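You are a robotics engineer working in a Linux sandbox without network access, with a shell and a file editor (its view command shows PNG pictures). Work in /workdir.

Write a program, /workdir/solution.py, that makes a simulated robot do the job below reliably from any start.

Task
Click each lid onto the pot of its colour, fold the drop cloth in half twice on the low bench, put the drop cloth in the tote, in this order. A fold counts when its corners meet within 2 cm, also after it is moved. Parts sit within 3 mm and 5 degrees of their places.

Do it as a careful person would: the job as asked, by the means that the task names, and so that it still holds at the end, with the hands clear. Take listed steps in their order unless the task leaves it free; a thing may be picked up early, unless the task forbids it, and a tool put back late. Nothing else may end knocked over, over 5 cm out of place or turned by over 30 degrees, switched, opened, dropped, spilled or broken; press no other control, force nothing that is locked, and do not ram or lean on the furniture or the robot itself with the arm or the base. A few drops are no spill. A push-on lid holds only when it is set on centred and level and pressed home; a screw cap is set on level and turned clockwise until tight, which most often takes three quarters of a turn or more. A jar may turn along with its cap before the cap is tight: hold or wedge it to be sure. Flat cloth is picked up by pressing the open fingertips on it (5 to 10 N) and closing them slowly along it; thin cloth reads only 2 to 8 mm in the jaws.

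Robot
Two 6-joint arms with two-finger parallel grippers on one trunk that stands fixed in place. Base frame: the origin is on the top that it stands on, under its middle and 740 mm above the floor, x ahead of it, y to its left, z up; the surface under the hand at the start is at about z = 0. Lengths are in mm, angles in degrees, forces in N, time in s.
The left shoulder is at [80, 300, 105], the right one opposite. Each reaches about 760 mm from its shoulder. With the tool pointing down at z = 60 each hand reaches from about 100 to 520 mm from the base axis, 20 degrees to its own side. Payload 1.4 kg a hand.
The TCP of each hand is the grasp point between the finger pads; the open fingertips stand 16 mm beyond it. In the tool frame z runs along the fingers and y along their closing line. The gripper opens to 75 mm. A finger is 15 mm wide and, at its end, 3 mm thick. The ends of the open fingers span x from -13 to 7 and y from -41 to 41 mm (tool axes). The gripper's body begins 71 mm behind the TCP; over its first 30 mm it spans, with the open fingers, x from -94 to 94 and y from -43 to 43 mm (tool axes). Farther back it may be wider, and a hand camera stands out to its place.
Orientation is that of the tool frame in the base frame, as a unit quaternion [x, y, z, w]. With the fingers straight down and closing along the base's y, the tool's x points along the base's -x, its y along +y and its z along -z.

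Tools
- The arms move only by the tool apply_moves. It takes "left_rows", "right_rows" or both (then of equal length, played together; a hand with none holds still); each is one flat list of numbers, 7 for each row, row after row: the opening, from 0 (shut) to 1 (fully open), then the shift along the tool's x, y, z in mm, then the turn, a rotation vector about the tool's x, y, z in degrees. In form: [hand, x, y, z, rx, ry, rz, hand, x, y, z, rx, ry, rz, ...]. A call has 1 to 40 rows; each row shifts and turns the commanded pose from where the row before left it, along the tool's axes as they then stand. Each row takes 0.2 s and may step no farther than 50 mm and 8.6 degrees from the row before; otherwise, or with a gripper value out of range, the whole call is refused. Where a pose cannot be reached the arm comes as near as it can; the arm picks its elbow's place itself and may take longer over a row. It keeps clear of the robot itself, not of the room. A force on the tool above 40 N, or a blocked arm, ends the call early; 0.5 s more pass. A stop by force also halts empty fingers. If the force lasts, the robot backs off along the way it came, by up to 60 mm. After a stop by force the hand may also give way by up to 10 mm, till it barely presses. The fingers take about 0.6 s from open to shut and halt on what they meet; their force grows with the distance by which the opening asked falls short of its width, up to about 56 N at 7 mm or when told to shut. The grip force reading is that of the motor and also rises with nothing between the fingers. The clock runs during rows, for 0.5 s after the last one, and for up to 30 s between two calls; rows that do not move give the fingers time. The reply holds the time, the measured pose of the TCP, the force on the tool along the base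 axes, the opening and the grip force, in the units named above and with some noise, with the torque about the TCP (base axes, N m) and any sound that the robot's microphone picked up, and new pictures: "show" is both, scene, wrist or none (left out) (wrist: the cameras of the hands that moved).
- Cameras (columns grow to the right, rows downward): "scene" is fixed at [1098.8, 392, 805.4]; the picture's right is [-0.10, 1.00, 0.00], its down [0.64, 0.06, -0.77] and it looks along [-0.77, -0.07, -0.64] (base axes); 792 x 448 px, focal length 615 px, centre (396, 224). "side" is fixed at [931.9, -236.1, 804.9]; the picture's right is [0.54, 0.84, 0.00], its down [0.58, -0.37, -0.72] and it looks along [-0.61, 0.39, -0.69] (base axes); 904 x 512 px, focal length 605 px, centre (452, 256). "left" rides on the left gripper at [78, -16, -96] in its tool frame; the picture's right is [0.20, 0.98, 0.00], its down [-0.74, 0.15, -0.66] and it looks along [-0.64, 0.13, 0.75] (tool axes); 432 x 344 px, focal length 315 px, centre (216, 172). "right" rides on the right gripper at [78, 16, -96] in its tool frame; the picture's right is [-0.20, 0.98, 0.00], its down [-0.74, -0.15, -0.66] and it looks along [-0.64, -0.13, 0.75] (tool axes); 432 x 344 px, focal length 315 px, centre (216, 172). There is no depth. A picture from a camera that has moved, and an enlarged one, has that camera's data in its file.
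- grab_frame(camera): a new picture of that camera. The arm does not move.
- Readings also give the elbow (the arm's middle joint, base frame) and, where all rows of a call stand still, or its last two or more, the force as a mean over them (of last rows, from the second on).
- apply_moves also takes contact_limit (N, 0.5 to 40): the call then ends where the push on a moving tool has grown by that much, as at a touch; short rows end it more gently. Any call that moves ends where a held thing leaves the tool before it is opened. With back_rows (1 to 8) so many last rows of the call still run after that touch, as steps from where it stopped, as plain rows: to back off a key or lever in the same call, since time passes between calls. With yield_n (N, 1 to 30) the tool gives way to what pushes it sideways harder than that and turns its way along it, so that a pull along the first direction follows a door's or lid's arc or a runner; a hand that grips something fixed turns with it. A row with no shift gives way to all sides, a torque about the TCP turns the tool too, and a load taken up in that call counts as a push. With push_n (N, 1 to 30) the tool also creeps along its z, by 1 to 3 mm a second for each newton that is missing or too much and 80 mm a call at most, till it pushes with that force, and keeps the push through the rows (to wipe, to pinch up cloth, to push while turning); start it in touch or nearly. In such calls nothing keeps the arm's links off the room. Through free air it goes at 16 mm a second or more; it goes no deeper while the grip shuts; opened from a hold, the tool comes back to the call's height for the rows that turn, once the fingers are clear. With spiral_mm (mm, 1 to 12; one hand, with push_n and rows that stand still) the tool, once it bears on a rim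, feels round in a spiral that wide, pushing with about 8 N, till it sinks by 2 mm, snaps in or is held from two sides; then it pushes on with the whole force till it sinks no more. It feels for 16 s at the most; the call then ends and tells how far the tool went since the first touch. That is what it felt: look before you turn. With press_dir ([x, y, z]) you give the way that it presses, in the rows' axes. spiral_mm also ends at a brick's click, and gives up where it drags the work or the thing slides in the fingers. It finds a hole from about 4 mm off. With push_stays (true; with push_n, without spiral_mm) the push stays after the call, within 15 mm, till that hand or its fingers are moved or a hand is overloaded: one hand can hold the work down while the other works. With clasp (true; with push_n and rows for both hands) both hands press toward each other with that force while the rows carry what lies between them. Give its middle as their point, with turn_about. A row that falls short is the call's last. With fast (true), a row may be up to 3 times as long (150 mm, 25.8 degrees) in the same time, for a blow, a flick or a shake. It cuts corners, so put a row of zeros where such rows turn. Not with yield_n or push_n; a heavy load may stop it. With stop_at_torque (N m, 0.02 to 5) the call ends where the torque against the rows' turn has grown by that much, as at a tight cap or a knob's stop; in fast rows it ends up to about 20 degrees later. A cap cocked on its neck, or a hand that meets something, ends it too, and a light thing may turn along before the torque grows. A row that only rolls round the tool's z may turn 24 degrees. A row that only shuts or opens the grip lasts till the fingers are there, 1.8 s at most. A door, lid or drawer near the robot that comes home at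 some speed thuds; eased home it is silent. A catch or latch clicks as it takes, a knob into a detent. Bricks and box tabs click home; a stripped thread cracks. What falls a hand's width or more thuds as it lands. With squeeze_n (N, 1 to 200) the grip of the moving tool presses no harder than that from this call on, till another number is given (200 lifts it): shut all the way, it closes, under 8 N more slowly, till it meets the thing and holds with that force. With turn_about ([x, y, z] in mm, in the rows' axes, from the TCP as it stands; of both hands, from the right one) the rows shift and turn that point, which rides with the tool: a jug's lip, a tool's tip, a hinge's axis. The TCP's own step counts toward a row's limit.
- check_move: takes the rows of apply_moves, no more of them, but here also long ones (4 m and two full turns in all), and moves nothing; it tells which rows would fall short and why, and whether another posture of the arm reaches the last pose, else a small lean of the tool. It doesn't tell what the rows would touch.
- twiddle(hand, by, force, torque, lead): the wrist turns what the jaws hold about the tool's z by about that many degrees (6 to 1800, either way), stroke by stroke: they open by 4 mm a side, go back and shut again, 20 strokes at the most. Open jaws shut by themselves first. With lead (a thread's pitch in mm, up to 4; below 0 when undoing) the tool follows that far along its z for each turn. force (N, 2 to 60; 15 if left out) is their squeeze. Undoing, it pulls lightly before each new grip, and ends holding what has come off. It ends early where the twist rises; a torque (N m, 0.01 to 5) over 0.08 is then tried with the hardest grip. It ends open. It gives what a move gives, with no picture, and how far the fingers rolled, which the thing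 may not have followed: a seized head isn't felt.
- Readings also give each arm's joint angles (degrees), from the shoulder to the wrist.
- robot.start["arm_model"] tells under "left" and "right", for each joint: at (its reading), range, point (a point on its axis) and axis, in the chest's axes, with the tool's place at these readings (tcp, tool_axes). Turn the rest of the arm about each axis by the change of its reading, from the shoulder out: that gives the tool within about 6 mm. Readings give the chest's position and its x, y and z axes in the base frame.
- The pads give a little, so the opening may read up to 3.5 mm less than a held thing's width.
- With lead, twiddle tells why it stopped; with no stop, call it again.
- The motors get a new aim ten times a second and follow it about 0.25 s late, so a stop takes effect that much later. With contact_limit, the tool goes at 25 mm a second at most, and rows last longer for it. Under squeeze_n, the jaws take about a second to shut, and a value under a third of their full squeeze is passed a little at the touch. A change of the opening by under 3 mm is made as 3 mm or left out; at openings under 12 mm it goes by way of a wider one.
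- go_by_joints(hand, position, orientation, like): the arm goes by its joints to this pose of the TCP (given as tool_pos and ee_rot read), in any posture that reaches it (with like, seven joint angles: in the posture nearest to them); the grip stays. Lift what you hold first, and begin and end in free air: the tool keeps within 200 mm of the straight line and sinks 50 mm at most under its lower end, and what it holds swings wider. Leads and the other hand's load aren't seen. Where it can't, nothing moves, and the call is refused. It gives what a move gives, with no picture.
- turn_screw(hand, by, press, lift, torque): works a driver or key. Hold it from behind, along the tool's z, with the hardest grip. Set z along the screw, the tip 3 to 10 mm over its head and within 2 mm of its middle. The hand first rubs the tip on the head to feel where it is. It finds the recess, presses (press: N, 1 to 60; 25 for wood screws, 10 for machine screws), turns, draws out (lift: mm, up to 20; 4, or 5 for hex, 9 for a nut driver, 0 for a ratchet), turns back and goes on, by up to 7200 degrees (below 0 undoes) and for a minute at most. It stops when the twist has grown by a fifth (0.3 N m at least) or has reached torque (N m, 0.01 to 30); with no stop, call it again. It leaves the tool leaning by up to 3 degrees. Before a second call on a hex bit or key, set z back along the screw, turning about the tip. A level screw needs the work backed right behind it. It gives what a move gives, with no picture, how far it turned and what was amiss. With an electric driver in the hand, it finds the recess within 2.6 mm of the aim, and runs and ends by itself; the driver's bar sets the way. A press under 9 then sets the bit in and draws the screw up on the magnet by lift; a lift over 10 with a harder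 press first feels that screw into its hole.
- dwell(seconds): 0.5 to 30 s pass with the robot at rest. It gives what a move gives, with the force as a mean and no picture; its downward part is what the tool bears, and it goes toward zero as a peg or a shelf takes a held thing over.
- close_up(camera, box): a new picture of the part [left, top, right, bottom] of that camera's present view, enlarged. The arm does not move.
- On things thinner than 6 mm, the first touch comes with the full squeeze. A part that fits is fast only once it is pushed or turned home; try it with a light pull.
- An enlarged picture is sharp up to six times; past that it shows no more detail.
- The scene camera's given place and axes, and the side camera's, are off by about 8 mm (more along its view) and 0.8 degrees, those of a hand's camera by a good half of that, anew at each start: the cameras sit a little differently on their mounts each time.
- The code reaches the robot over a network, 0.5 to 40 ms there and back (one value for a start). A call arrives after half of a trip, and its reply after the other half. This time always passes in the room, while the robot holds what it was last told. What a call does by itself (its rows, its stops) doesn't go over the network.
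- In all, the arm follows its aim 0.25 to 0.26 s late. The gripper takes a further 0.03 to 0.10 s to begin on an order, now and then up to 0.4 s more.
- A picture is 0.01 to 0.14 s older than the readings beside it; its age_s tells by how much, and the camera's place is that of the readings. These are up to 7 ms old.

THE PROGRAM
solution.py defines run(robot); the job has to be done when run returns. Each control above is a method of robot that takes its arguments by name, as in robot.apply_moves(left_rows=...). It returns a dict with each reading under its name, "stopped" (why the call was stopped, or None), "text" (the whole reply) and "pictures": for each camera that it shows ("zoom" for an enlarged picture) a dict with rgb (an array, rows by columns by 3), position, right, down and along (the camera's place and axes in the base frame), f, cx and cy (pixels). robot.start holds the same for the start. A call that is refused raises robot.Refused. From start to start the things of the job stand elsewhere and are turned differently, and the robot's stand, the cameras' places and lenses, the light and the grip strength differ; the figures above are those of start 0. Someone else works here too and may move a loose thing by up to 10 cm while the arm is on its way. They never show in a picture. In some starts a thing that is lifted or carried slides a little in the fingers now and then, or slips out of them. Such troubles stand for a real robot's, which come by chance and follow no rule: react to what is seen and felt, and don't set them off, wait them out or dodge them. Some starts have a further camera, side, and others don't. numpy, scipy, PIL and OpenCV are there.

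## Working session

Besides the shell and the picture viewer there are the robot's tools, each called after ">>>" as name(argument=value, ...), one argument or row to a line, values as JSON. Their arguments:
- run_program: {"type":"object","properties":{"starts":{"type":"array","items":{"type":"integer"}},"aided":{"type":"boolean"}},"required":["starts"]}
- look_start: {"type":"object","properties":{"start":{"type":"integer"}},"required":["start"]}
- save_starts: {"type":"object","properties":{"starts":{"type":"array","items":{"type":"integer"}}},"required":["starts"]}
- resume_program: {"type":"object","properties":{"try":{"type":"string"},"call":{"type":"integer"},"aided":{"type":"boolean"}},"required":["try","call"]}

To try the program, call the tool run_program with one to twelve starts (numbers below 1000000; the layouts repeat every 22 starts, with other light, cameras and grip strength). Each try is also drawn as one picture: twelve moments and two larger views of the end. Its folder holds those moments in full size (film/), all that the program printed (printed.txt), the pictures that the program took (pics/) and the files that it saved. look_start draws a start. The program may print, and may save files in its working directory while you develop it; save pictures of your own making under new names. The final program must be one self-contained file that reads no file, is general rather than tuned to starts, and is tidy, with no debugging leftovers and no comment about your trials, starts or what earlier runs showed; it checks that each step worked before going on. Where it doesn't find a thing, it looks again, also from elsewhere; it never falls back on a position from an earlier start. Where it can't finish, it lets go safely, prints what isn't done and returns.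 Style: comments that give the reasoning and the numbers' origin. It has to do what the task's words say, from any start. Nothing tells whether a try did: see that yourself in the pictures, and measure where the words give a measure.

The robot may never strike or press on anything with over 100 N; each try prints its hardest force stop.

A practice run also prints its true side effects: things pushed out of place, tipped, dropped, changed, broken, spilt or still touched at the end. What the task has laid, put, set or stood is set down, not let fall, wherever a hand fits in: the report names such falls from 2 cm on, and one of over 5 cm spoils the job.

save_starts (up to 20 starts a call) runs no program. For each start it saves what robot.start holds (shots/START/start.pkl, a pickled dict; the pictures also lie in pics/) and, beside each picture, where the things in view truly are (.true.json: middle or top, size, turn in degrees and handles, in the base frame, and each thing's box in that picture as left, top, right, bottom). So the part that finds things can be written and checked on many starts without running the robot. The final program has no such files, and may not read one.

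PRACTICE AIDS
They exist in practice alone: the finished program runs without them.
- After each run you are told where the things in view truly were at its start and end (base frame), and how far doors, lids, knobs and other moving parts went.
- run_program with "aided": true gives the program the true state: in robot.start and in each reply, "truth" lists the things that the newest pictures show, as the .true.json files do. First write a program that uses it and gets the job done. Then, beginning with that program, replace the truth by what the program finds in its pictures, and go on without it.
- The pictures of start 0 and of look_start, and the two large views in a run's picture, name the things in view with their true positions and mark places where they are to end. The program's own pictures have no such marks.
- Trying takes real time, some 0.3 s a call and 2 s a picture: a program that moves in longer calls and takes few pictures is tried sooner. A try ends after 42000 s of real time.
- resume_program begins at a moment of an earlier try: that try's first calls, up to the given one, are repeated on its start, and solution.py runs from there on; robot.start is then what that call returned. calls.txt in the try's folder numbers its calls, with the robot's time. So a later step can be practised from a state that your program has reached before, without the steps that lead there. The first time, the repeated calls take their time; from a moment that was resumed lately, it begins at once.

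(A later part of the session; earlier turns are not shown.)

View /workdir/view/a.png

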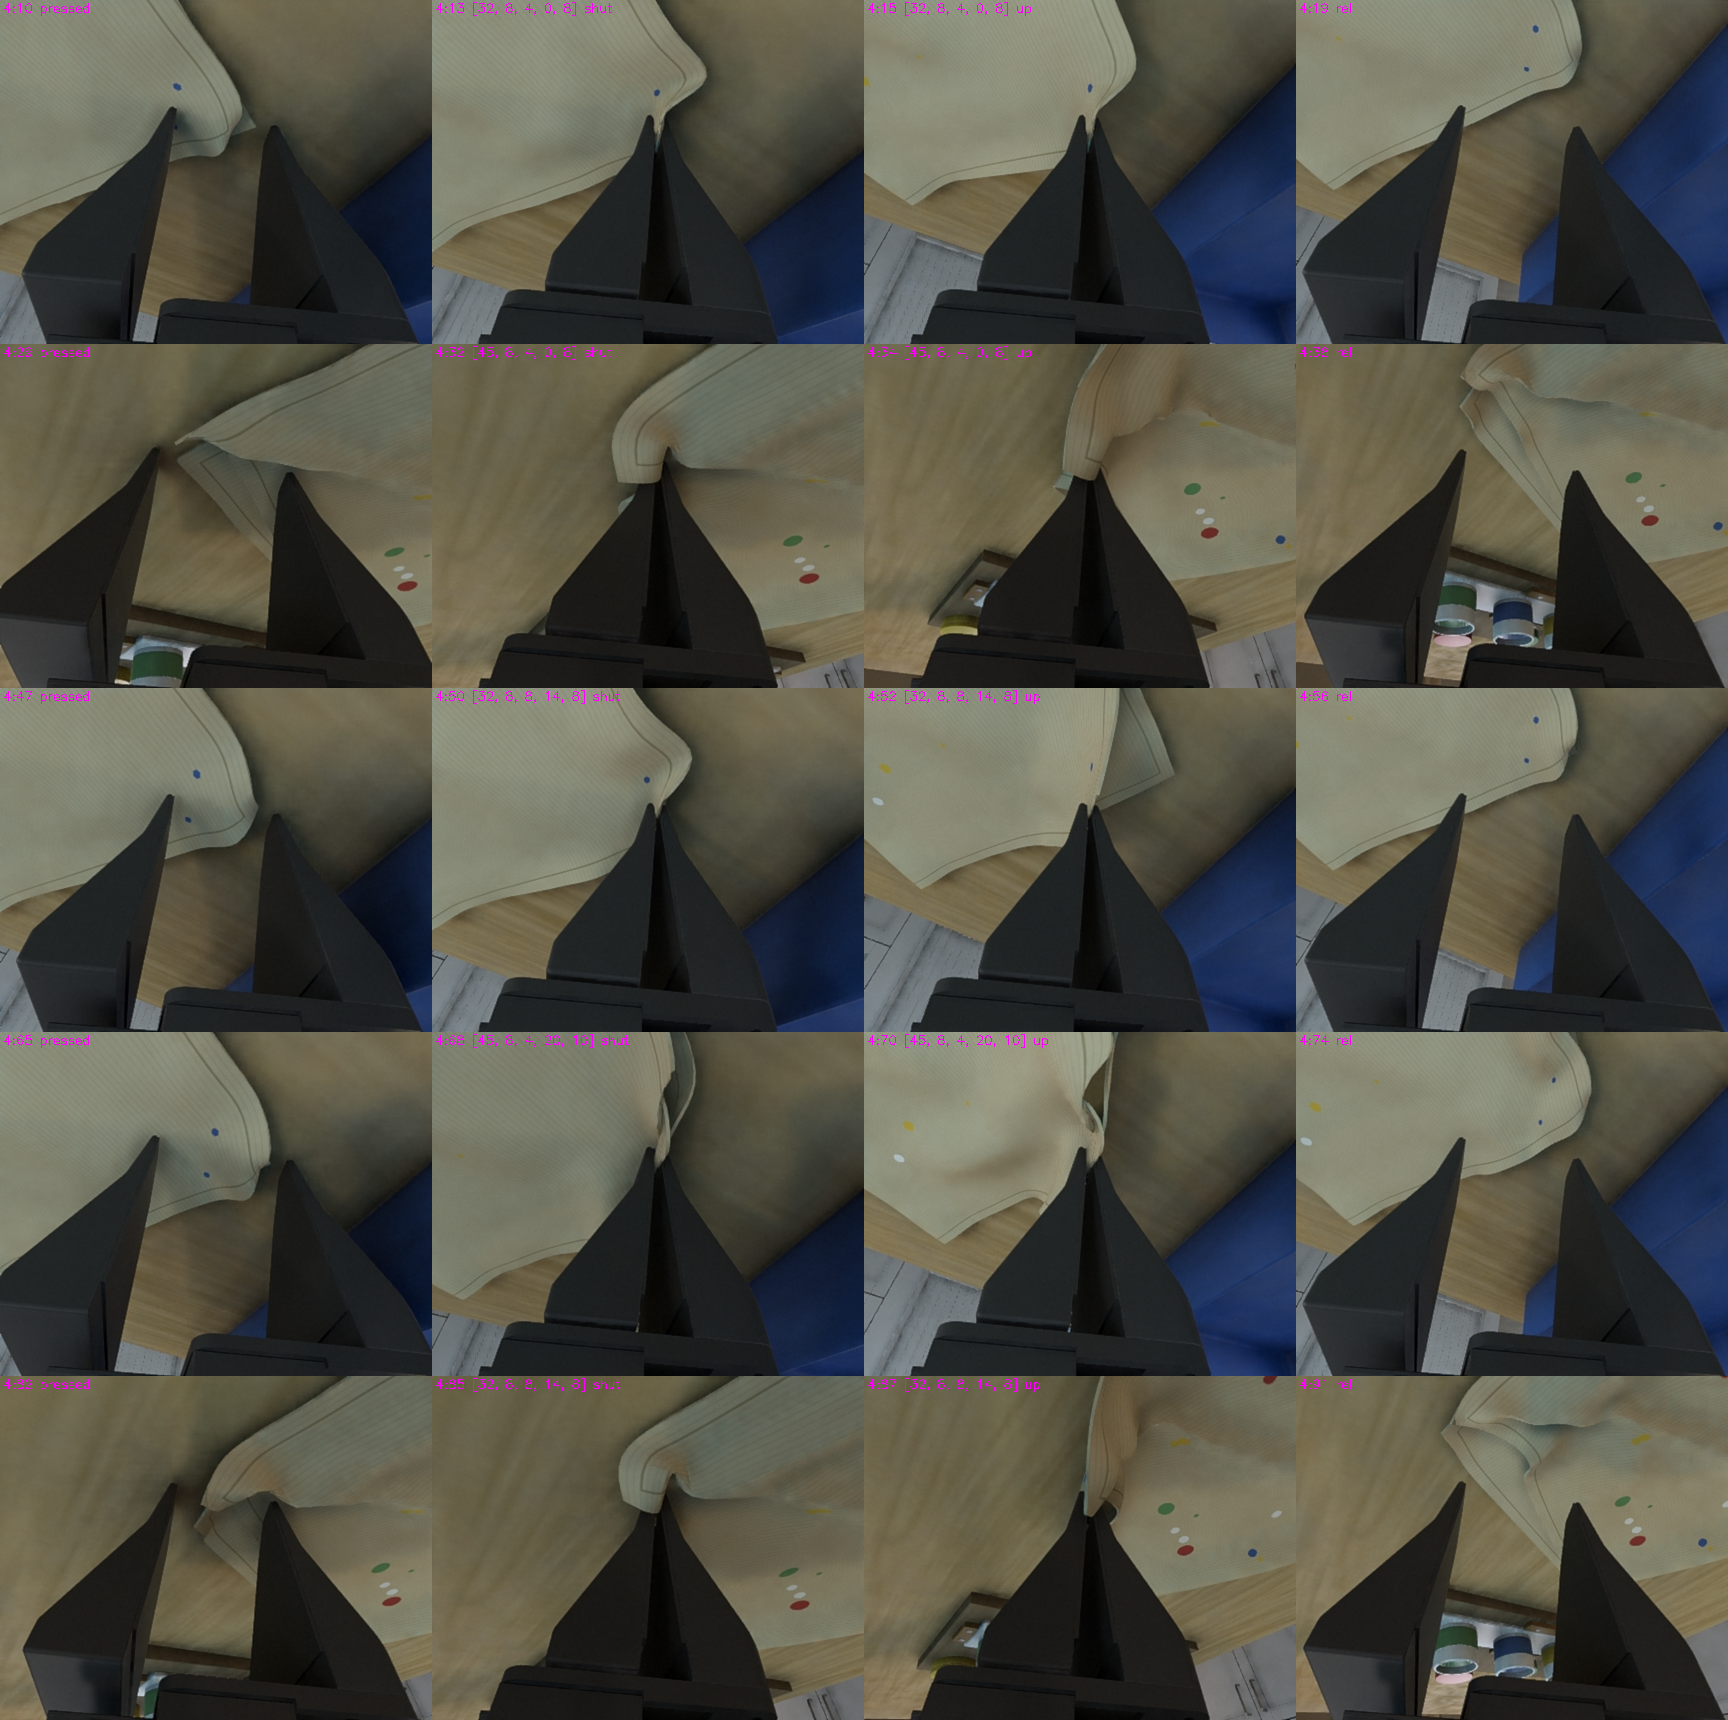

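```bash
cd /workdir; cp -r src bak/src_085; cat > /tmp/e.py <<'E'
from sub import *
sub('src/a_core.py','''        self.grip = min(self.opening / JAW, 1.0)
''','''        self.wound = np.zeros(6)  # the part of the aim that presses on the work
        self.grip = min(self.opening / JAW, 1.0)
''')
sub('src/b_motion.py','arm.aim, arm.lead = arm.reading.copy(), np.zeros(6)','arm.aim, arm.lead, arm.wound = arm.reading.copy(), np.zeros(6), np.zeros(6)')
between('src/b_motion.py','        aims = {}\n        for arm, path in paths.items():\n            wanted','    def wait(','''        marks = np.r_[marks, [marks[-1]] * rest]
        return self.send({arm: self.aims_for(arm, np.stack([np.interp(marks, cost, j) for j in path.T], 1))
                          for arm, path in paths.items()})

    @staticmethod
    def aims_for(arm, path):
        """The motors' aims for these true joint angles. Each joint's leads by its friction."""
        wanted = arm.read_angles(path)
        trail = arm.friction(wanted)
        trail[:, 0] += BACKLASH
        now = arm.reading - [arm.slack, 0, 0, 0, 0, 0]
        # What friction and pressing do not explain of the present lag is sag; it holds nearby.
        sag = np.clip(arm.aim - arm.reading - arm.lead - arm.wound, -1.5 * DEG, 1.5 * DEG)
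        leads = []
        for step, most in zip(np.diff(np.vstack([now, wanted]), axis=0), trail):
            # The lead builds up over the first half degree of a joint's travel.
            arm.lead = np.clip(arm.lead + 4 * step, -most, most)
            arm.slack = np.clip(arm.slack + 4 * step[0], -BACKLASH, BACKLASH)
            leads.append(arm.lead)
        fade = np.exp(-norm(wanted - now) / (40 * DEG))[:, None]
        return np.clip(wanted + leads + sag * fade + arm.wound, arm.low, arm.high)

''')
sub('src/b_motion.py','''easing in and out over so many rows. Each joint's aim leads by its
        friction."""''','''easing in and out over so many rows."""''')
between('src/b_motion.py','    def bear(','    # -- free travel','''    def bear(self, arm, force, rows=3):
        """Winds the joints' springs so that the fingertips push with just this force. A
        plain shift of the soft arm into the work would also drag it sideways."""
        rest, arm.wound = arm.aim - arm.wound, arm.jacobian(arm.q, arm.tip).T @ force / STIFFNESS
        return self.send({arm: np.linspace(arm.aim, rest + arm.wound, rows + 1)[1:]})

''')
sub('src/e_lids.py','rest, self.sounds = arm.aim, ""','self.sounds = ""')
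sub('src/e_lids.py','self.bear(arm, -force * UP, rest)','self.bear(arm, -force * UP)')
sub('src/e_lids.py','self.bear(arm, 0 * UP, rest)','self.bear(arm, 0 * UP)')
between('src/f_hands.py','    def squeeze_on(',None,'''    def press_on(self, arm, place, tool, force):
        """From just above: presses the fingertips on the cloth. False if one stands on a thing."""
        self.straight(arm, place + 7 * UP - tool @ TIP, tool, speed=50, rest=1)
        self.settle(arm, place + 6 * UP, 3, 3)
        self.dip(arm, arm.tip[2] - place[2])
        self.bear(arm, -force * UP)
        arm.wish = tool
        note('pressed', arm.tip - place, self.reply[arm.name + '_force'], 'level', np.arcsin(arm.pose[1][2, 1]) / DEG)
        # The joints' friction adds up to 7 N to what the press reads.
        if self.reply[arm.name + "_force"][2] > force + 11:
            self.bear(arm, 0 * UP, 2)
            return False
        return True

    def work_jaws(self, arm, width, still):
        """Brings the jaws slowly to this width. The hand moves along, so that the finger on the
        side that still points to stays where it is."""
        # The jaws follow in steps of 3 mm or more, and under 12 mm not in steps at all.
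        ends = max(arm.opening, 12), max(width, 12)
        widths = np.linspace(*ends, int(abs(ends[1] - ends[0]) / 4) + 1)
        widths = np.r_[widths[int(arm.opening > 12):], [width] * (1 if width else 5)]
        place, tool = arm.pose
        aims = self.aims_for(arm, arm.inverse(place + np.outer(arm.opening - widths, still) / 2, tool))
        # Rows that stand quite still would each wait for the fingers.
        aims[-2::-2, 5] += 0.3 * DEG
        # Under squeeze_n the jaws keep squeezing as the cloth gives.
        if not self.send({arm: aims}, {arm: widths / JAW}, squeeze_n=50):
            self.send({arm: [arm.aim] * 2}, squeeze_n=50)
''')
between('src/h_spread.py','class Pinch:','class Frames:','''class Pinch:
    """A way to pinch a corner. The middle of the open fingertips comes down at inset along its
    bisector, and moves on to held as they shut."""

    def __init__(self, inset, opening, held, yaw=0.0, tilt=0.0):
        self.inset, self.opening, self.held, self.yaw, self.tilt = inset, opening, held, yaw, tilt

    def place(self, corner):
        return corner.place + self.inset * along(corner.inward)


def scoop(inset, yaw=0.0):
    """The fingertips stand on the bench to both sides of the corner. That gets all that lies
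    there, but can crush a single corner for good."""
    return Pinch(inset, 2 * inset + 17, inset, yaw)


def nip(layers, side):
    """One fingertip pins the cloth 32 mm in, higher by its thickness; the other pushes the corner
    up to it. The layers do not shift on each other, and drop flat again."""
    return Pinch(11.5, 41, 32, side * 90 * DEG, (1 + 2 * layers) * DEG)


class Hold:
    """How a hand has pinched a corner, relative to the corner's bisector. A pinch cannot turn
    over, so only one of the corner's edges can run to the other hand without a twist. The hold
    is fit if that one is known to be the short edge."""

    def __init__(self, arm, corner, pinch):
        self.neat, self.fit = corner.flat, False
        self.inset = at_height(arm.tip - pinch.place(corner), 0) @ turn(2, corner.inward) + [pinch.held, 0, 0]
        self.yaw = wrap(yaw_of(arm.pose[1]) - corner.inward)
        self.setbacks = 0


''')
between('src/h_spread.py','        if self.room_for_fingers(place, tool, arm.opening) > 8 and self.squeeze_on','    def take_end(','''        if self.room_for_fingers(place, tool, arm.opening) > 8 and self.press_on(arm, place, tool, 8):
            arm.hold = Hold(arm, corner, pinch)
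            see(self, 'pressed', arm, corner)
            closing = tool[:, 1] * (tool[:, 1] @ along(corner.inward)) * [1, 1, 0]
            self.work_jaws(arm, 0, closing * 2 * (pinch.held - pinch.inset) / pinch.opening)
            note('shut', (arm.tip - corner.place) @ turn(2, corner.inward), arm.hold.inset, arm.opening, self.reply[arm.name + '_force'], 'level', np.arcsin(arm.pose[1][2, 1]) / DEG)
            self.bear(arm, 0 * UP, 2)
            see(self, 'shut', arm, corner)
        if not arm.hold or arm.opening < 0.6:  # empty jaws read 0, a single layer about 1.5 mm
            self.let_go([arm])
        return arm.hold is not None

''')
sub('src/i_fold.py','''            rest = arm.aim
            self.bear(arm, -6 * UP, rest)''','''            self.bear(arm, -6 * UP)''')
sub('src/i_fold.py','self.bear(arm, 0 * UP, rest, 2)','self.bear(arm, 0 * UP, 2)')
between('src/i_fold.py','    def set_down_on(','    def pat(','''    def set_down_on(self, lower):
        """Lets the held corners go onto these, which the last of the way may draw along."""
        def tips(back, up):
            return {arm: c.place + turn(2, c.inward) @ (arm.hold.inset + [back, 0, up]) for arm, c in lower.items()}

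        for back, up in ((10, 12), (0, 8)):
            self.carry({arm: [tip] for arm, tip in tips(back, up).items()}, speed=50, rest=1)
            for arm, corner in lower.items():
                lower[arm] = self.chart(self.hand_shot(arm), corner.place, 80, 0.75).stack(corner, 22) or corner
                see(self, 'near %d' % back, arm, lower[arm], False)
        for arm, tip in tips(0, 7).items():
            self.settle(arm, tip, 2, 3)
            note('placed', arm.name, arm.tip - tip, 'yaw off', wrap(yaw_of(arm.pose[1]) - lower[arm].inward - arm.hold.yaw) / DEG, 'inset', arm.hold.inset, 'lower', lower[arm])
            self.dip(arm, arm.tip[2] - 3)
            self.bear(arm, -5 * UP, 2)
            see(self, 'pinned', arm, lower[arm])
        see(self, 'placed')
        for arm, corner in lower.items():
            closing = arm.pose[1][:, 1] * [1, 1, 0]
            self.work_jaws(arm, 36, closing * np.sign(closing @ along(corner.inward)))
            self.bear(arm, 0 * UP, 2)
            see(self, 'opened', arm, corner)
            arm.hold = None
        self.carry({arm: [arm.tip + 35 * UP] for arm in lower}, speed=80)

''')
sub('exp/util.py','def see(m,text):\n','''def see(m,text,arm=None,corner=None,shoot=True):
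    if arm:
        if not (m.robot.truth and CLOSE[0]): return
        if shoot: keep(m,m.hand_shot(arm),text)
        c=truth_corners(m);R=turn(2,corner.inward);ks=np.flatnonzero(norm(c-corner.place)<70)
        return note('  #',text,arm.name,'tip',(arm.tip-corner.place)@R,'o',arm.opening,{int(k):((c[k]-corner.place)@R).round().astype(int).tolist() for k in ks})
''')
sub('exp/util.py','def V(*a)','CLOSE=[True]\ndef V(*a)')
E
PYTHONPATH=. python3 /tmp/e.py; cat > exp/n1.py <<'E'
def setup(robot,run='085_start19',name='short'):
    m=load(robot,run,Stower,name);m.take(robot.start)
    for a in m.arms: a.wound=np.zeros(6)
    return m
def main(robot):
    m=setup(robot);frame=m.plan_fold()
    lower=m.double_over(frame,WIDTH,m.strain_at_edge,both_ways=True)
    width=m.change_ends(lower)
    lower=m.double_over(frame,width,m.strain_of_both_folds)
    m.set_down_on(lower);see(m,'folded')
    m.pat(lower);see(m,'patted')
    for a in m.arms: see(m,'patted',a,lower[a])
    m.carry({arm:[at_height(arm.tip,110)] for arm in m.arms})
    frame,length=m.frame_of(lower);side=m.side_of(frame);near=m.near
    m.among(m.drapes(50),lambda:m.park(side(0,HALF_LONG)[None],[m.far]))
    c=m.take_stack(near,m.corner_of(near,side,HALF_LONG),nip(2,-side.side),spread=15)
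    note('behind',m.left_behind(near,c));see(m,'up',near,c,False)
    see(m,'end')
E
cat exp/n1.py | sh mk.sh; python3 -m pyflakes solution.py 2>&1 | head; grep -n "squeeze_on\|rest)" src/*.py; cat dev/mock.py | head -80
```

```text
python3.13: No module named pyflakes
src/b_motion.py:197:        return self.follow({arm: arm.inverse(*line)}, speed, rest)
src/b_motion.py:271:            if self.follow({arm: path}, speed, rest):
"""mock.py RUN..: runs the cloth part of src on an ideal robot with made-up sight, to catch slips of the pen"""
import sys,os,pickle,traceback
from pl import *
from lib import *
import lib
V=os.environ.get('V')
lib.note=(lambda *a:print(*a)) if V else (lambda *a: print(*a) if a[0] in('TROUBLE',) else None)
lib.traceback=traceback
exec(open('/workdir/src/z_run.py').read(),lib.__dict__)
class Fake:
    class Refused(Exception): pass
    def __init__(s,m):
        s.r=dict(m.reply,text='',stopped=None);s.m=m;s.span=[590,470,330,330,590,330];s.truth=None
    def pic(s,name):
        if name in s.m.wide:
            w=s.m.wide[name];p,a=w.told
        else:
            arm=getattr(s.m,name);w=s.m.mounts[arm];R=Rotation.from_quat(s.r[name+'_ee_rot']).as_matrix()
            p=s.r[name+'_tool_pos']+R@w.mount[0];a=w.mount[1]@R.T
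        return dict(rgb=w.rgb,f=w.f,cx=w.centre[0],cy=w.centre[1],position=p,right=a[0],down=a[1],along=a[2])
    def apply_moves(s,show=None,**k):
        r=s.r=dict(s.r,pictures={})
        for h in('left','right'):
            if h+'_rows' in k:
                rows=np.reshape(k[h+'_rows'],(-1,7));assert np.isfinite(rows).all() and len(rows)<=40
                p=np.array(r[h+'_tool_pos']);R=Rotation.from_quat(r[h+'_ee_rot']).as_matrix()
                for row in rows: p=p+R@row[1:4];R=R@from_rotvec(row[4:]*DEG)
                r[h+'_tool_pos']=p;r[h+'_ee_rot']=Rotation.from_matrix(R).as_quat();r[h+'_opening']=max(rows[-1,0]*75,1.5);r[h+'_force']=np.zeros(3)
                if show: r['pictures'][h]=s.pic(h)
        r['clock']+=.2*len(rows)+.5
        return r
    def grab_frame(s,camera): return dict(s.r,pictures={camera:s.pic(camera)})
    def close_up(s,camera,box): return dict(s.r,pictures={'zoom':s.pic(camera)})
    def go_by_joints(s,**k): return s.r
Arm.friction=lambda s,q:np.zeros(np.shape(q))+1e-9
lib.BACKLASH=1e-9
def good(p,way):
    c=Corner(p,way);c.hems=np.ones(2)*.03;c.straight=1;return c
def stack(s,e,reach): _stack(s,e,reach);return good(e.place,e.inward)
def corners(s,near,reach,inward,spread): _corners(s,near,20,inward,0);return [good(near,inward)]
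_stack,_corners=Chart.stack,Chart.corners
Chart.stack,Chart.corners=stack,corners
lib.cloth_places=lambda ch:square_round(ch[0].places.mean((0,1)),70,3,1.)
_fit=lib.fit_edge
lib.fit_edge=lambda ch,f,w:f
def wrap_(cls,name,result):
    old=getattr(cls,name)
    def new(s,*a,**k): return result(s,old(s,*a,**k),*a)
    setattr(cls,name,new)
wrap_(Stower,'left_behind',lambda *a:False);wrap_(Stower,'cloth_on_rim',lambda *a:0)
wrap_(Stower,'stretch',lambda s,*a:s.robot.span.pop(0) if s.robot.span else 330)
Stower.find_tote=lambda s,a:True
if os.path.exists('/workdir/dev/mock_more.py'): exec(open('/workdir/dev/mock_more.py').read())
for run in sys.argv[1:]:
    m=state(run,lib.Stower,'lids');m.robot=Fake(m)
    for a in m.arms: a.aim=a.reading.copy();a.lead[:]=0
    lib.PATIENCE=m.reply['clock']+300
    t=time.time();print(run,lib.put_cloth_away(m),'clock %.0f cpu %.0f'%(m.reply['clock'],time.time()-t),flush=True)
    for a in m.arms: a.hold=Hold(a,Corner(a.tip,0),scoop(20));a.opening=2
    m.regroup(True)
```

```bash
cd /workdir; sed -i 's/a.aim=a.reading.copy();a.lead\[:\]=0/a.aim=a.reading.copy();a.lead[:]=0;a.wound=np.zeros(6)/' dev/mock.py; cd dev; python3 mock.py 084_start19 2>&1 | tail; cd ..; cat exp/n1.py | sh mk.sh
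```

```text
084_start19 [] clock 684 cpu 30
```

>>> resume_program(
  try="085_start19",
  call=216,
  aided=true,
)

```text
start 19: the program ran to its end; ended at 537 s after 121 calls; force stops 1, the hardest at 44 N; side effects: drop cloth is still touched; picture: runs/086_start19/film.png
truly, at the start (base frame, mm): pot lid middle [409.0, -248.0, 19.0], turned 120.0 degrees; pot lid middle [485.0, -239.0, 19.0], turned 90.0 degrees; pot lid middle [245.0, -239.0, 19.0], turned 90.0 degrees; pot lid middle [320.0, -264.0, 19.0], turned -15.0 degrees; drop cloth middle [352.0, 167.0, 27.0], its own corners [[292.0, 277.0, 1.0], [335.0, 172.0, 1.0], [292.0, 75.0, 1.0], [402.0, 119.0, 53.0]], 15% lying open; low bench top [200.0, 180.0, 0.0], turned 90.0 degrees; tote top [400.0, 551.0, 4.0], turned 109.0 degrees; paint pot board middle [365.0, -185.0, 9.0], turned 90.0 degrees; paint pot strip middle [365.0, -149.0, 33.0], turned 90.0 degrees; tote middle [400.0, 551.0, 30.0], turned 109.0 degrees
truly, at the end (base frame, mm): pot lid middle [409.0, -248.0, 19.0], turned 120.0 degrees; pot lid middle [485.0, -239.0, 19.0], turned 90.0 degrees; pot lid middle [245.0, -239.0, 19.0], turned 90.0 degrees; pot lid middle [320.0, -264.0, 19.0], turned -15.0 degrees; drop cloth middle [386.0, 177.0, 3.0], its own corners [[382.0, 392.0, 1.0], [243.0, 117.0, 38.0], [242.0, 118.0, 23.0], [388.0, 364.0, 2.0]], 50% lying open; low bench top [200.0, 180.0, 0.0], turned 90.0 degrees; tote top [400.0, 551.0, 4.0], turned 109.0 degrees; paint pot board middle [365.0, -185.0, 9.0], turned 90.0 degrees; paint pot strip middle [365.0, -149.0, 33.0], turned 90.0 degrees
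```

```bash
cd /workdir; cat > dev/nt.sh <<'E'
cd /workdir; cat runs/$1*/notes.txt | grep -v ': carry' | sed -E "s/sides \[[^]]*\]//; s/, /,/g; s/  +/ /g; s/angle 90 straight 0.00 //" | cut -c1-${2:-170}
E
sh dev/nt.sh 086
```

```text
0: ! 377.20 None ['taken']
0: frame [230. 38.1 0. ] -25.00 cost 23.50
3: ## hang t=384 [[275,381,507],[154,89,499],[199,66,13],[327,386,31]] [('l',0,21,1.5,'F'),('r',1,16,1.5,'F')]
4: look back right 15.71 0.70 150 10 -35
6: look back left 34.25 0.00 60 0 45
8: ## half t=390 [[598,227,250],[466,-45,243],[215,42,1],[374,359,1]] [('l',0,18,1.5,'F'),('r',1,16,1.5,'F')]
8: fit 17.32 3 [208.9 49.8 0. ] [2.3 3. 0. ] -26.33
11: stack 0.89 Corner([376.6 364.9] in -74 hems [3. 3.]) expected [364.2 363.5 1. ]
11: lower left [364.2 363.5 1. ] Corner([376.6 364.9] in -74 hems [3. 3.])
12: stack 0.89 Corner([208.2 47.7] in 19 hems [3. 3.]) expected [208.9 49.8 1. ]
12: lower right [208.9 49.8 1. ] Corner([208.2 47.7] in 19 hems [3. 3.])
12: strain 0.50 planned 0.50
17: ## put t=404 [[484,294,25],[331,-12,13],[215,42,1],[374,359,1]] []
21: pat left [15.5 -4.3 -2.9] [-0.3,-1.2,5.5]
23: pat right [17.7 -1.9 3.9] [1.6,1.9,6.9]
29: stack 0.91 Corner([208.6 47.6] in 20 hems [3. 3.]) expected [208.2 47.7 1. ]
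29: pinch right Corner([208.6 47.6] in 20 hems [3. 3.]) yaw -250.67 lean 10.00
32: pressed [-1.3 -1. 2.5] [-0.3,-1.2,11.6] level -2.89
33: # pressed right tip [ 9.9 -0.5 2.5] o 40.30 {2: [2,-7,0]}
34: shut [19.4 -1.1 2.5] [30.4 -0.5 0. ] 1.50 [-2.2,-1.9,9.1] level -0.21
36: # shut right tip [21.1 -1.4 3.7] o 1.50 {2: [21,-7,1]}
39: stack 0.87 Corner([371.9 360.3] in -74 hems [3. 3.]) expected [376.6 364.9 1. ]
39: pinch left Corner([371.9 360.3] in -74 hems [3. 3.]) yaw 16.10 lean 10.00
42: pressed [-2.4 -1.9 -3.3] [-0.6,-1.3,9.1] level -2.78
43: # pressed left tip [12.6 -2.9 -3.3] o 42.20 {3: [3,-4,0]}
44: shut [25.5 -2.6 -3.3] [33.1 -2.9 0. ] 1.90 [-3.4,1.4,8.2] level -0.66
46: # shut left tip [29.4 -0.5 -1.2] o 1.90 {3: [32,-1,2]}
48: ## nipped t=442 [[477,294,23],[344,-24,16],[235,51,3],[380,329,3]] [('l',3,4,1.9,'F'),('r',2,6,1.5,'F')]
52: ## hang t=450 [[352,402,53],[183,114,20],[162,108,502],[289,371,501]] [('l',3,7,1.9,'F'),('r',2,6,1.5,'F')]
53: look back right 15.71 0.70 150 10 -35
55: look back left 34.25 0.00 60 0 45
57: ## half t=456 [[389,386,1],[225,83,3],[478,-39,231],[602,218,243]] [('l',3,5,1.9,'F'),('r',2,3,1.5,'F')]
57: fit 17.51 3 [213.9 79.1 0. ] [4.1 2.1 0. ] -28.33
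60: stack 0.87 Corner([393.8 392.5] in -74 hems [3. 3.]) expected [381.3 389.5 1. ]
60: lower left [381.3 389.5 1. ] Corner([393.8 392.5] in -74 hems [3. 3.])
61: stack 0.92 Corner([216.5 85.5] in 18 hems [3. 3.]) expected [213.9 79.1 1. ]
61: lower right [213.9 79.1 1. ] Corner([216.5 85.5] in 18 hems [3. 3.])
61: strain 12.98 planned 5.20
63: stack 0.85 Corner([394.6 394.7] in -76 hems [3. 2.8]) expected [393.8 392.5 1. ]
63: # near 10 left tip [44.9 -2.6 12.6] o 1.90 {0: [3,-6,0],3: [47,-3,15]}
64: stack 0.90 Corner([207.8 94.4] in 15 hems [3. 3.]) expected [216.5 85.5 1. ]
64: # near 10 right tip [ 48.6 -10. 16.4] o 1.50 {1: [8,-7,2],2: [50,-15,15]}
66: stack 0.81 Corner([394.3 398.5] in -77 hems [3. 2.]) expected [394.6 394.7 1. ]
66: # near 0 left tip [40. -1.9 9.5] o 1.90 {0: [3,-6,0],3: [42,-2,13]}
67: stack 0.89 Corner([201.1 100.8] in 14 hems [3. 3.]) expected [207.8 94.4 1. ]
67: # near 0 right tip [ 47.7 -12.1 12.7] o 1.50 {1: [8,-8,2],2: [50,-18,11]}
69: placed left [-0.5 -0.1 -0.6] yaw off 7.53 inset [33.1 -2.9 0. ] lower Corner([394.3 398.5] in -77 hems [3. 2.])
72: # pinned left tip [32.8 -5. -1.9] o 1.90 {0: [2,-7,0],3: [35,-4,2]}
75: placed right [2.1 0.5 2. ] yaw off 8.28 inset [30.4 -0.5 0. ] lower Corner([201.1 100.8] in 14 hems [3. 3.])
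78: # pinned right tip [31.1 0.1 6.8] o 1.50 {1: [-6,6,2],2: [34,-6,6]}
80: ## placed t=485 [[388,395,1],[194,105,3],[236,103,7],[398,363,3]] [('l',3,4,1.9,'F'),('r',2,7,1.5,'F')]
83: # opened left tip [19.4 -6.2 -1. ] o 37.00 {0: [2,-4,0],3: [33,-4,1]}
84: ! 491.30 stopped in row 2 (right hand): the force on the tool passed its limit at 44 N (the readings are from after the stop); the commanded pose is now the measured 
88: # opened right tip [33.8 0.9 6.3] o 35.90 {1: [-14,7,2],2: [30,4,13]}
91: ## folded t=497 [[386,394,1],[187,104,3],[219,111,8],[392,368,3]] []
95: pat left [15.3 -0.9 -2. ] [0.5,0.1,6.3]
97: pat right [17.6 -0. 5.3] [1.9,1.8,5.9]
102: ## patted t=510 [[383,392,1],[181,105,3],[207,111,3],[389,365,2]] []
103: # patted left tip [12.7 -1.7 45.8] o 44.80 {0: [4,-12,0],3: [31,-13,1]}
104: # patted right tip [ 8.6 -1.5 43.6] o 45.50 {1: [-19,9,2],2: [8,8,2]}
109: stack 0.91 Corner([177.9 99.6] in 11 hems [3. 3.]) expected [201.1 100.8 1. ]
109: pinch left Corner([177.9 99.6] in 11 hems [3. 3.]) yaw -77.99 lean 10.00
113: pressed [-2.1 1.8 -1.2] [-0.5,0.8,11.6] level 4.62
114: # pressed left tip [ 9.8 2.2 -1.2] o 40.30 {1: [4,5,2],2: [31,5,2]}
115: shut [20.5 1.4 -2. ] [30.3 2.2 0. ] 1.50 [-3.5,1.5,8.9] level 2.09
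117: # shut left tip [26.2 0.2 -1.1] o 1.50 {1: [25,3,9],2: [30,3,2]}
119: behind 6.3878665 of 2313
119: behind False
119: # up left tip [69.2 1.3 27. ] o 1.50 {}
121: ## end t=537 [[382,392,1],[243,117,38],[242,118,23],[388,364,2]] [('l',2,6,1.5,'r')]
```

```bash
cd /workdir/dev; python3 ks.py 086 '(pressed|shut|near|pinned|opened|patted).* H' 4 432
```

```text
12
```

View /workdir/view/a.png

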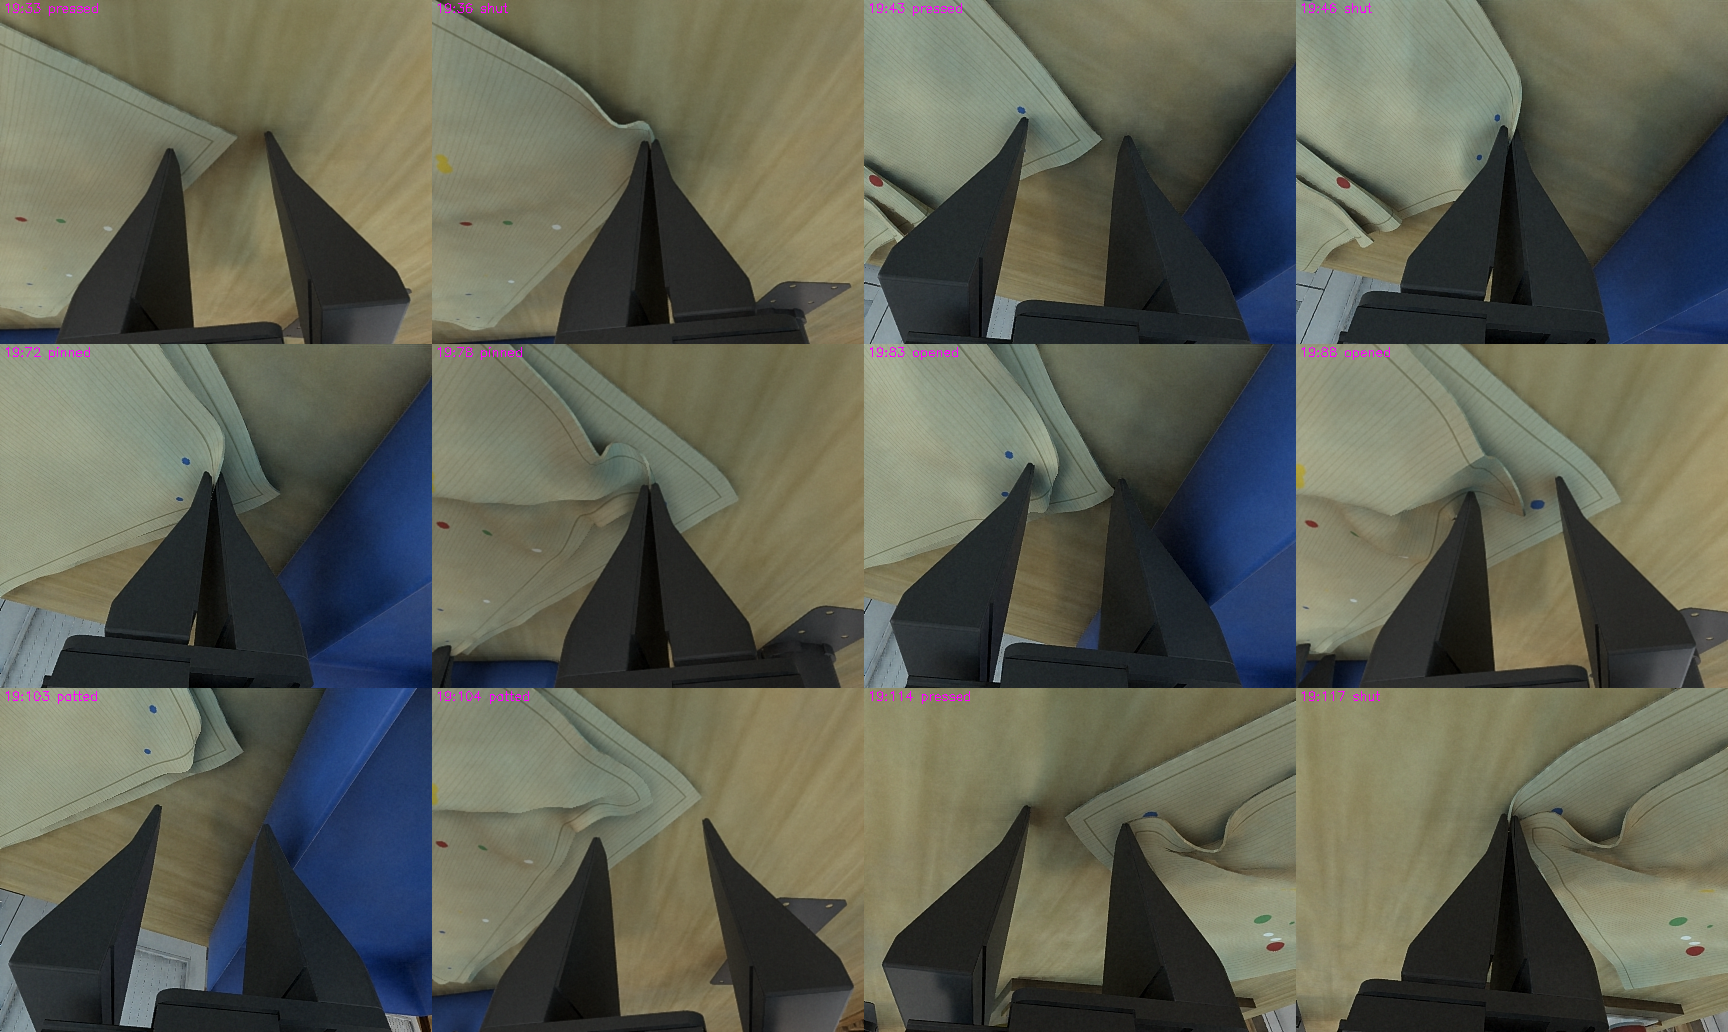

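```bash
cd /workdir; ls runs | tail -3; cd dev; python3 ks.py 086 '(put|half|placed|folded|patted|end) F' 4 432
```

```text
085_start6
085_start7
086_start19
14
```

View /workdir/view/a.png

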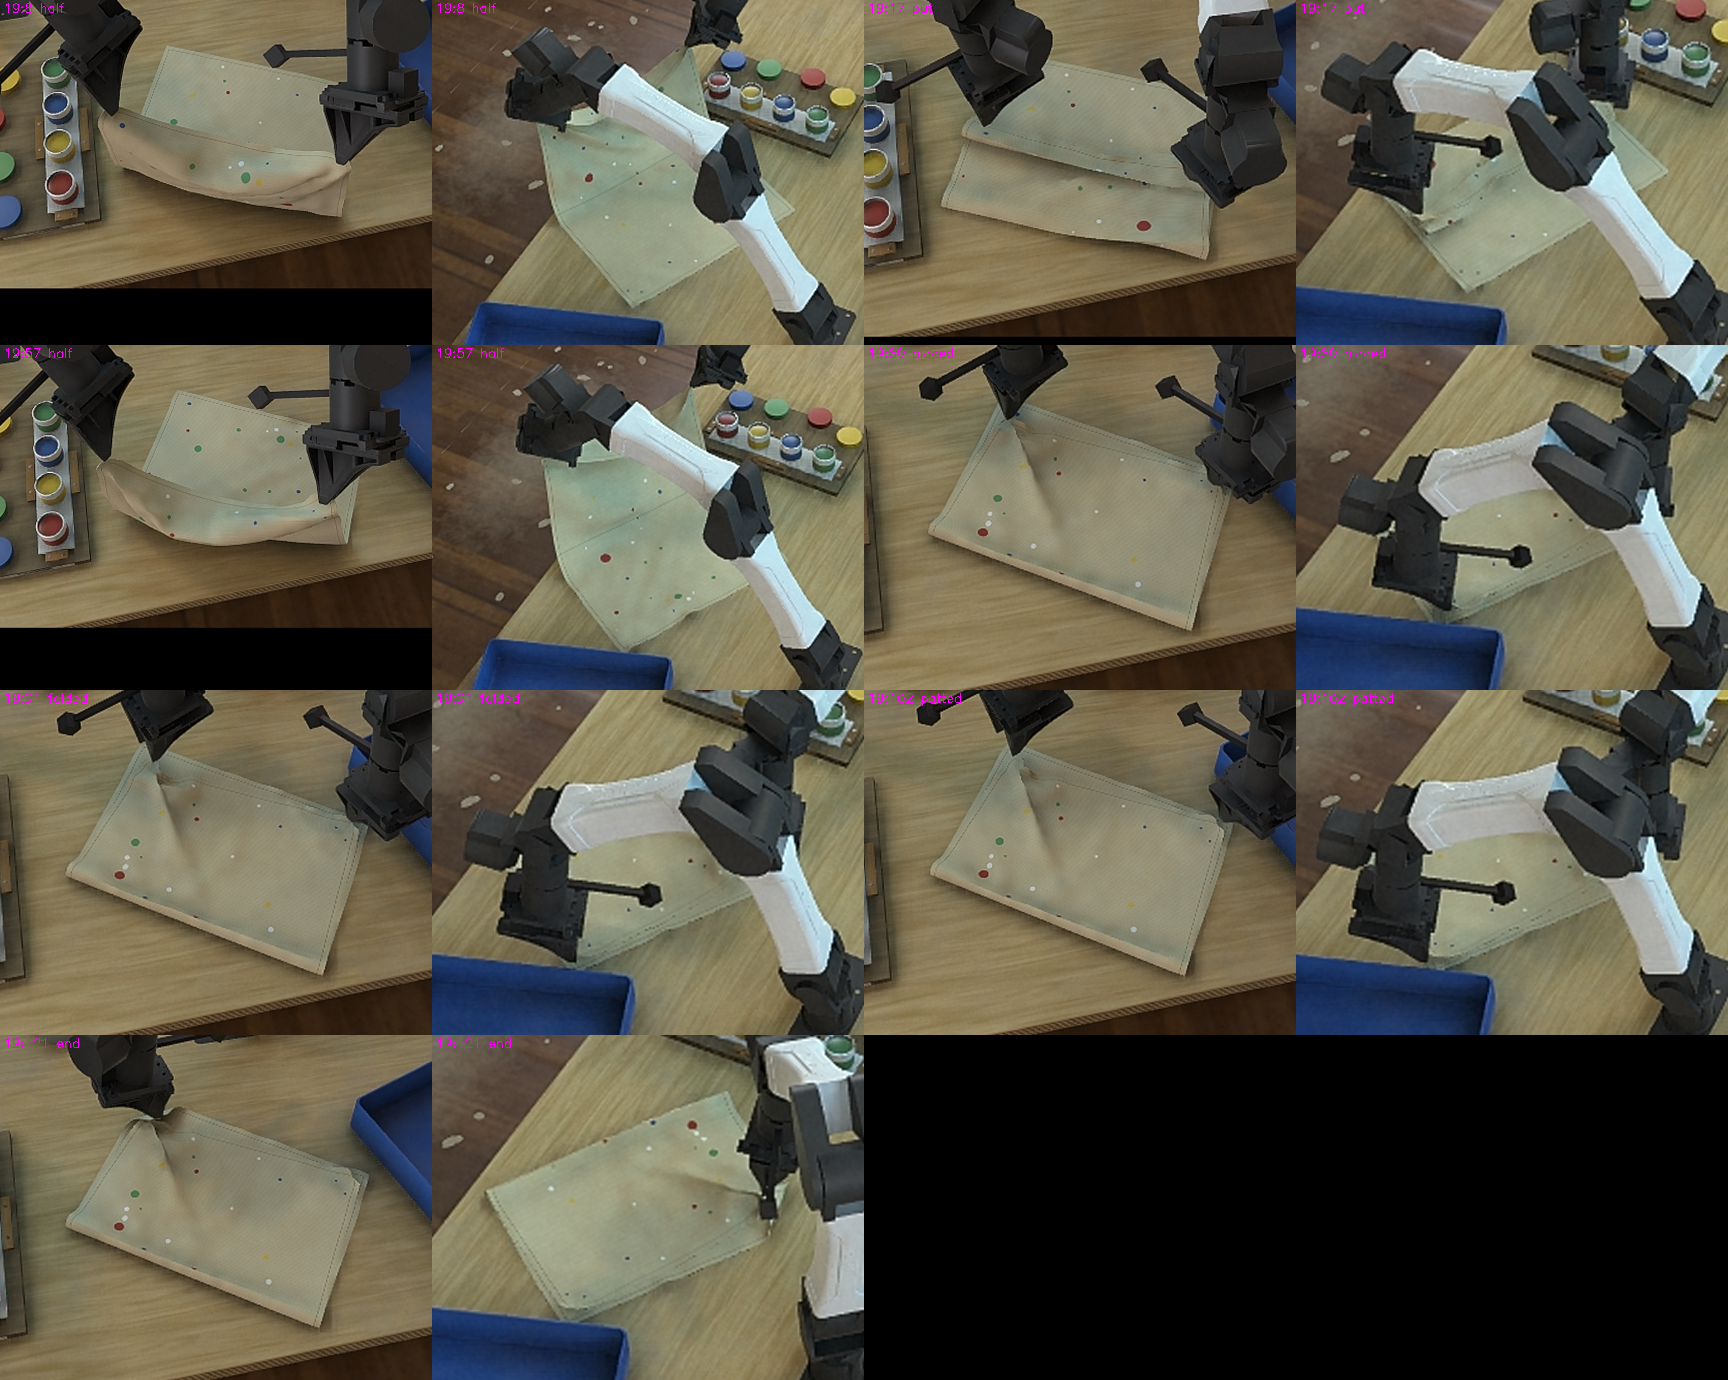

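```bash
cd /workdir; cat > dev/off.py <<'E'
"""off.py RUN: fold-1 offsets (ahead, inward-across, up) of top vs lower"""
import sys,glob,re,numpy as np,json
for f in sorted(glob.glob('/workdir/runs/%s*/notes.txt'%sys.argv[1])):
    out=[]
    for l in open(f):
        m=re.match(r'(\d+): ## (placed|folded|patted|squared\S*|ironed) t=\d+ (\[\[.*?\]\])',l)
        if not m: continue
        c=np.array(json.loads(m[3]),float)
        if np.linalg.norm(c[0]-c[1])<250: continue
        lo,hi=([0,1],[3,2]) if c[[0,1],2].sum()<c[[2,3],2].sum() else ([3,2],[0,1])
        e=c[lo[1]]-c[lo[0]];e[2]=0;w=np.linalg.norm(e);e/=w;a=np.cross([0,0,1],e);a*=np.sign(a[0])
        out.append('%s '%m[2]+' '.join('c%d(%3d %3d %2d)'%(h,(c[h]-c[l])@a,(c[h]-c[l])@e*s,c[h][2]) for l,h,s in zip(lo,hi,(1,-1)))+' w%d'%w+('\n      ' if m[2]=='patted' else ' |'))
    print('%-5s'%f.split('/')[-2][9:],' '.join(out).rstrip())
E
python3 dev/off.py 085; python3 dev/off.py 084; python3 dev/off.py 086; grep -n "force on the tool" runs/086*/notes.txt | cut -c1-600; cd dev; cat > /tmp/q.py <<'E'
import pickle,glob
f=open(glob.glob('/workdir/runs/086*/replies.pkl')[0],'rb');R=[]
while 1:
    try:R.append(pickle.load(f))
    except EOFError:break
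for i in (75,76,77,78,84,85,86):
    n,k,r=R[i];print(i,n,r['right_tool_pos'],r['right_force'],r['right_ft_torque'],r['right_opening'],r['right_joint angles'])
print(R[84][1])
E
python3 /tmp/q.py
```

```text
0     
1     placed c0( 19  16 26) c1( 27  17 11) w343 | folded c0( 16   4 21) c1( 17   5  3) w343 | patted c0(  8   0  7) c1( 16   8  3) w345
10    placed c0( 31   7 18) c1( 17  20 10) w349 | folded c0( 21   5 23) c1(  7  12  3) w349 | patted c0(  0  -2  7) c1( 10  14  3) w349
12    placed c0( 11   5 27) c1( 15  14 19) w334 | folded c0( -4  -3 15) c1(  6   4  5) w340 | patted c0(-12  -7  8) c1(  5   4  5) w339
13    placed c3( 24  18 23) c2( 35  21 24) w348 | folded c3( 11   9 14) c2( 18  -1  6) w348 | patted c3( 10   8 13) c2( 15  -1  6) w349
14    placed c0(  7   2 27) c1( 22  18  8) w337 | folded c0(-12 -12 10) c1(  8  10  3) w337 | patted c0(-13 -12  7) c1(  8  12  3) w338
15    placed c0( 40  19  4) c1( 26  17 15) w349 | folded c0( 21   0  4) c1( 15  10  3) w349 | patted c0( 16  -4  2) c1( 13  11  3) w349
19    placed c3( 21  16 12) c2( 13  17 15) w347 | folded c3(  5   6  3) c2(  4   4 15) w347 | patted c3(  5   6  3) c2(  1   1  4) w351
3     placed c3( 15  25 13) c2( 36   1 10) w345 | folded c3(  6  16  3) c2( 12 -14  2) w345 | patted c3( 10  20  3) c2( 13 -15  3) w346
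       placed c3(  3  23  3) c2( 42   6 14) w347 | placed c3( 23  15 11) c2(  9  19 18) w351 | folded c3( 11   9  3) c2(  6  21  5) w350 | patted c3( 14  13  3) c2(  1   3  5) w352
5     placed c3( 14  19 19) c2(-10   9 17) w321 | folded c3(  1   2 10) c2(-19   6 24) w322 | patted c3(  0   1  9) c2(-24  -3 17) w321
       placed c3(  1   2  9) c2( -3   0 36) w320 |
6     
7     placed c3( 13  23  2) c2( 18  23 34) w351 | folded c3( 11  20  3) c2(  0  -1  7) w348 | patted c3( 10  20  3) c2( -1   0  7) w352
0     
1     
10    
12    
13    
14    
19    
3     
6     
7     
19    placed c3( 26  21  3) c2( 36  21  7) w348 | folded c3( 19  18  3) c2( 22  23  8) w351 | patted c3( 20  18  2) c2( 17  19  3) w350
69:84:    ! 491.30 stopped in row 2 (right hand): the force on the tool passed its limit at 44 N (the readings are from after the stop); the commanded pose is now the measured one ['stopped in row 2 (right hand): the force on the tool passed its limit at 44 N (the readings are from after the stop); the commanded pose is now the me']
75 apply_moves [227.7, 114.8, 30.1] [2.4, 1.0, 7.6] [-0.03, -0.07, 0.0] 1.5 [70.8, 39.1, 0.0, 72.9, 57.7, 87.6, -40.8]
76 apply_moves [226.7, 115.2, 29.8] [2.2, -2.2, 6.9] [-0.04, -0.03, -0.02] 1.5 [71.0, 39.2, 0.0, 72.9, 57.7, 87.7, -40.8]
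77 apply_moves [226.1, 115.1, 27.9] [2.3, -0.4, 11.7] [-0.04, -0.01, 0.01] 1.5 [71.0, 39.3, 0.0, 73.1, 57.4, 87.8, -40.8]
78 apply_moves [226.1, 115.1, 27.9] [2.0, 0.3, 11.6] [-0.08, -0.06, -0.01] 1.5 [71.0, 39.3, 0.0, 73.1, 57.4, 87.8, -40.8]
84 apply_moves [225.5, 115.1, 26.4] [-0.1, -0.4, 4.8] [-0.04, 0.01, -0.02] 15.9 [71.1, 39.4, 0.0, 73.3, 57.2, 87.7, -40.8]
85 go_by_joints [226.3, 115.3, 26.9] [0.0, 1.6, 1.6] [0.02, -0.02, 0.0] 10.7 [71.1, 39.4, 0.0, 73.3, 57.1, 88.0, -40.8]
86 apply_moves [228.3, 116.4, 27.5] [0.8, 0.9, 2.2] [-0.02, 0.02, -0.02] 35.9 [71.0, 39.3, 0.0, 73.3, 56.8, 88.2, -40.8]
{'squeeze_n': 50, 'right_rows': [0.16, 0.7076, -4.5202, -18.2157, 3.5653, -0.2292, -0.2238, 0.2133, 0.0216, 2.0443, -0.215, 0.0515, -0.0116, 0.306, 0.2667, 0.031, 1.5881, -0.2123, 0.0501, -0.0114, -0.2941, 0.32, 0.0214, 2.0536, -0.2093, 0.0487, -0.0113, 0.3058, 0.3733, 0.0309, 1.597, -0.2069, 0.0474, -0.0111, -0.2943, 0.4267, 0.0213, 2.0621, -0.2042, 0.0462, -0.0109, 0.3057, 0.48, 0.0308, 1.6052, -0.2021, 0.045, -0.0107, -0.2944, 0.48, -0.0006, 0.2304, -0.0, 0.0, -0.0, 0.3]}
```

```bash
cd /workdir; cat > exp/lab_nip.py <<'E'
def setup(robot,run='085_start19',name='short'):
    m=load(robot,run,Stower,name);m.take(robot.start)
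    for a in m.arms: a.wound=np.zeros(6)
    return m
def put(m):
    frame=m.plan_fold();frame.origin=frame(15)
    lower=m.double_over(frame,WIDTH,m.strain_at_edge,both_ways=True)
    f,width=m.frame_of(lower)
    m.carry_edge(f,width,m.span_of(width),[(130,80),(145,30)],speed=130)
    m.let_go(m.arms,45)
    return frame,lower
def mknip(side,inner,follow,tilt,outer=9):
    o=inner+outer;i=inner-o/2
    return Pinch(i,o,i+follow*o/2,side*90*DEG,tilt*DEG)
def trial(m,lower,ps):
    f,width=m.frame_of(lower)
    for arm in (m.far,m.near):
        note('TRIAL',arm.name,ps)
        lower[arm]=m.take_stack(arm,lower[arm],mknip(f.side,*ps),spread=15,both_ways=True,fence=m.fence(arm,f,width-20))
    start={a:at_height(a.tip,0) for a in m.arms}
    m.carry({a:[start[a]+110*UP+50*along(f.yaw)] for a in m.arms})
    m.carry({a:[start[a]+30*UP+10*along(f.yaw),start[a]+7*UP] for a in m.arms},speed=90,rest=1)
    for a in m.arms: see(m,'down',a,lower[a])
    m.lift_off(m.arms)
    for a in m.arms: see(m,'rel',a,lower[a])
E
cat > exp/n2.py <<'E'
def main(robot):
    m=setup(robot);frame,lower=put(m)
    for ps in ((19,0.6,3),(14,0.6,3),(23,0,3)):
        trial(m,lower,ps);m.pat(lower)
E
cat exp/lab_nip.py exp/n2.py | sh mk.sh
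```

```text
(no output)
```

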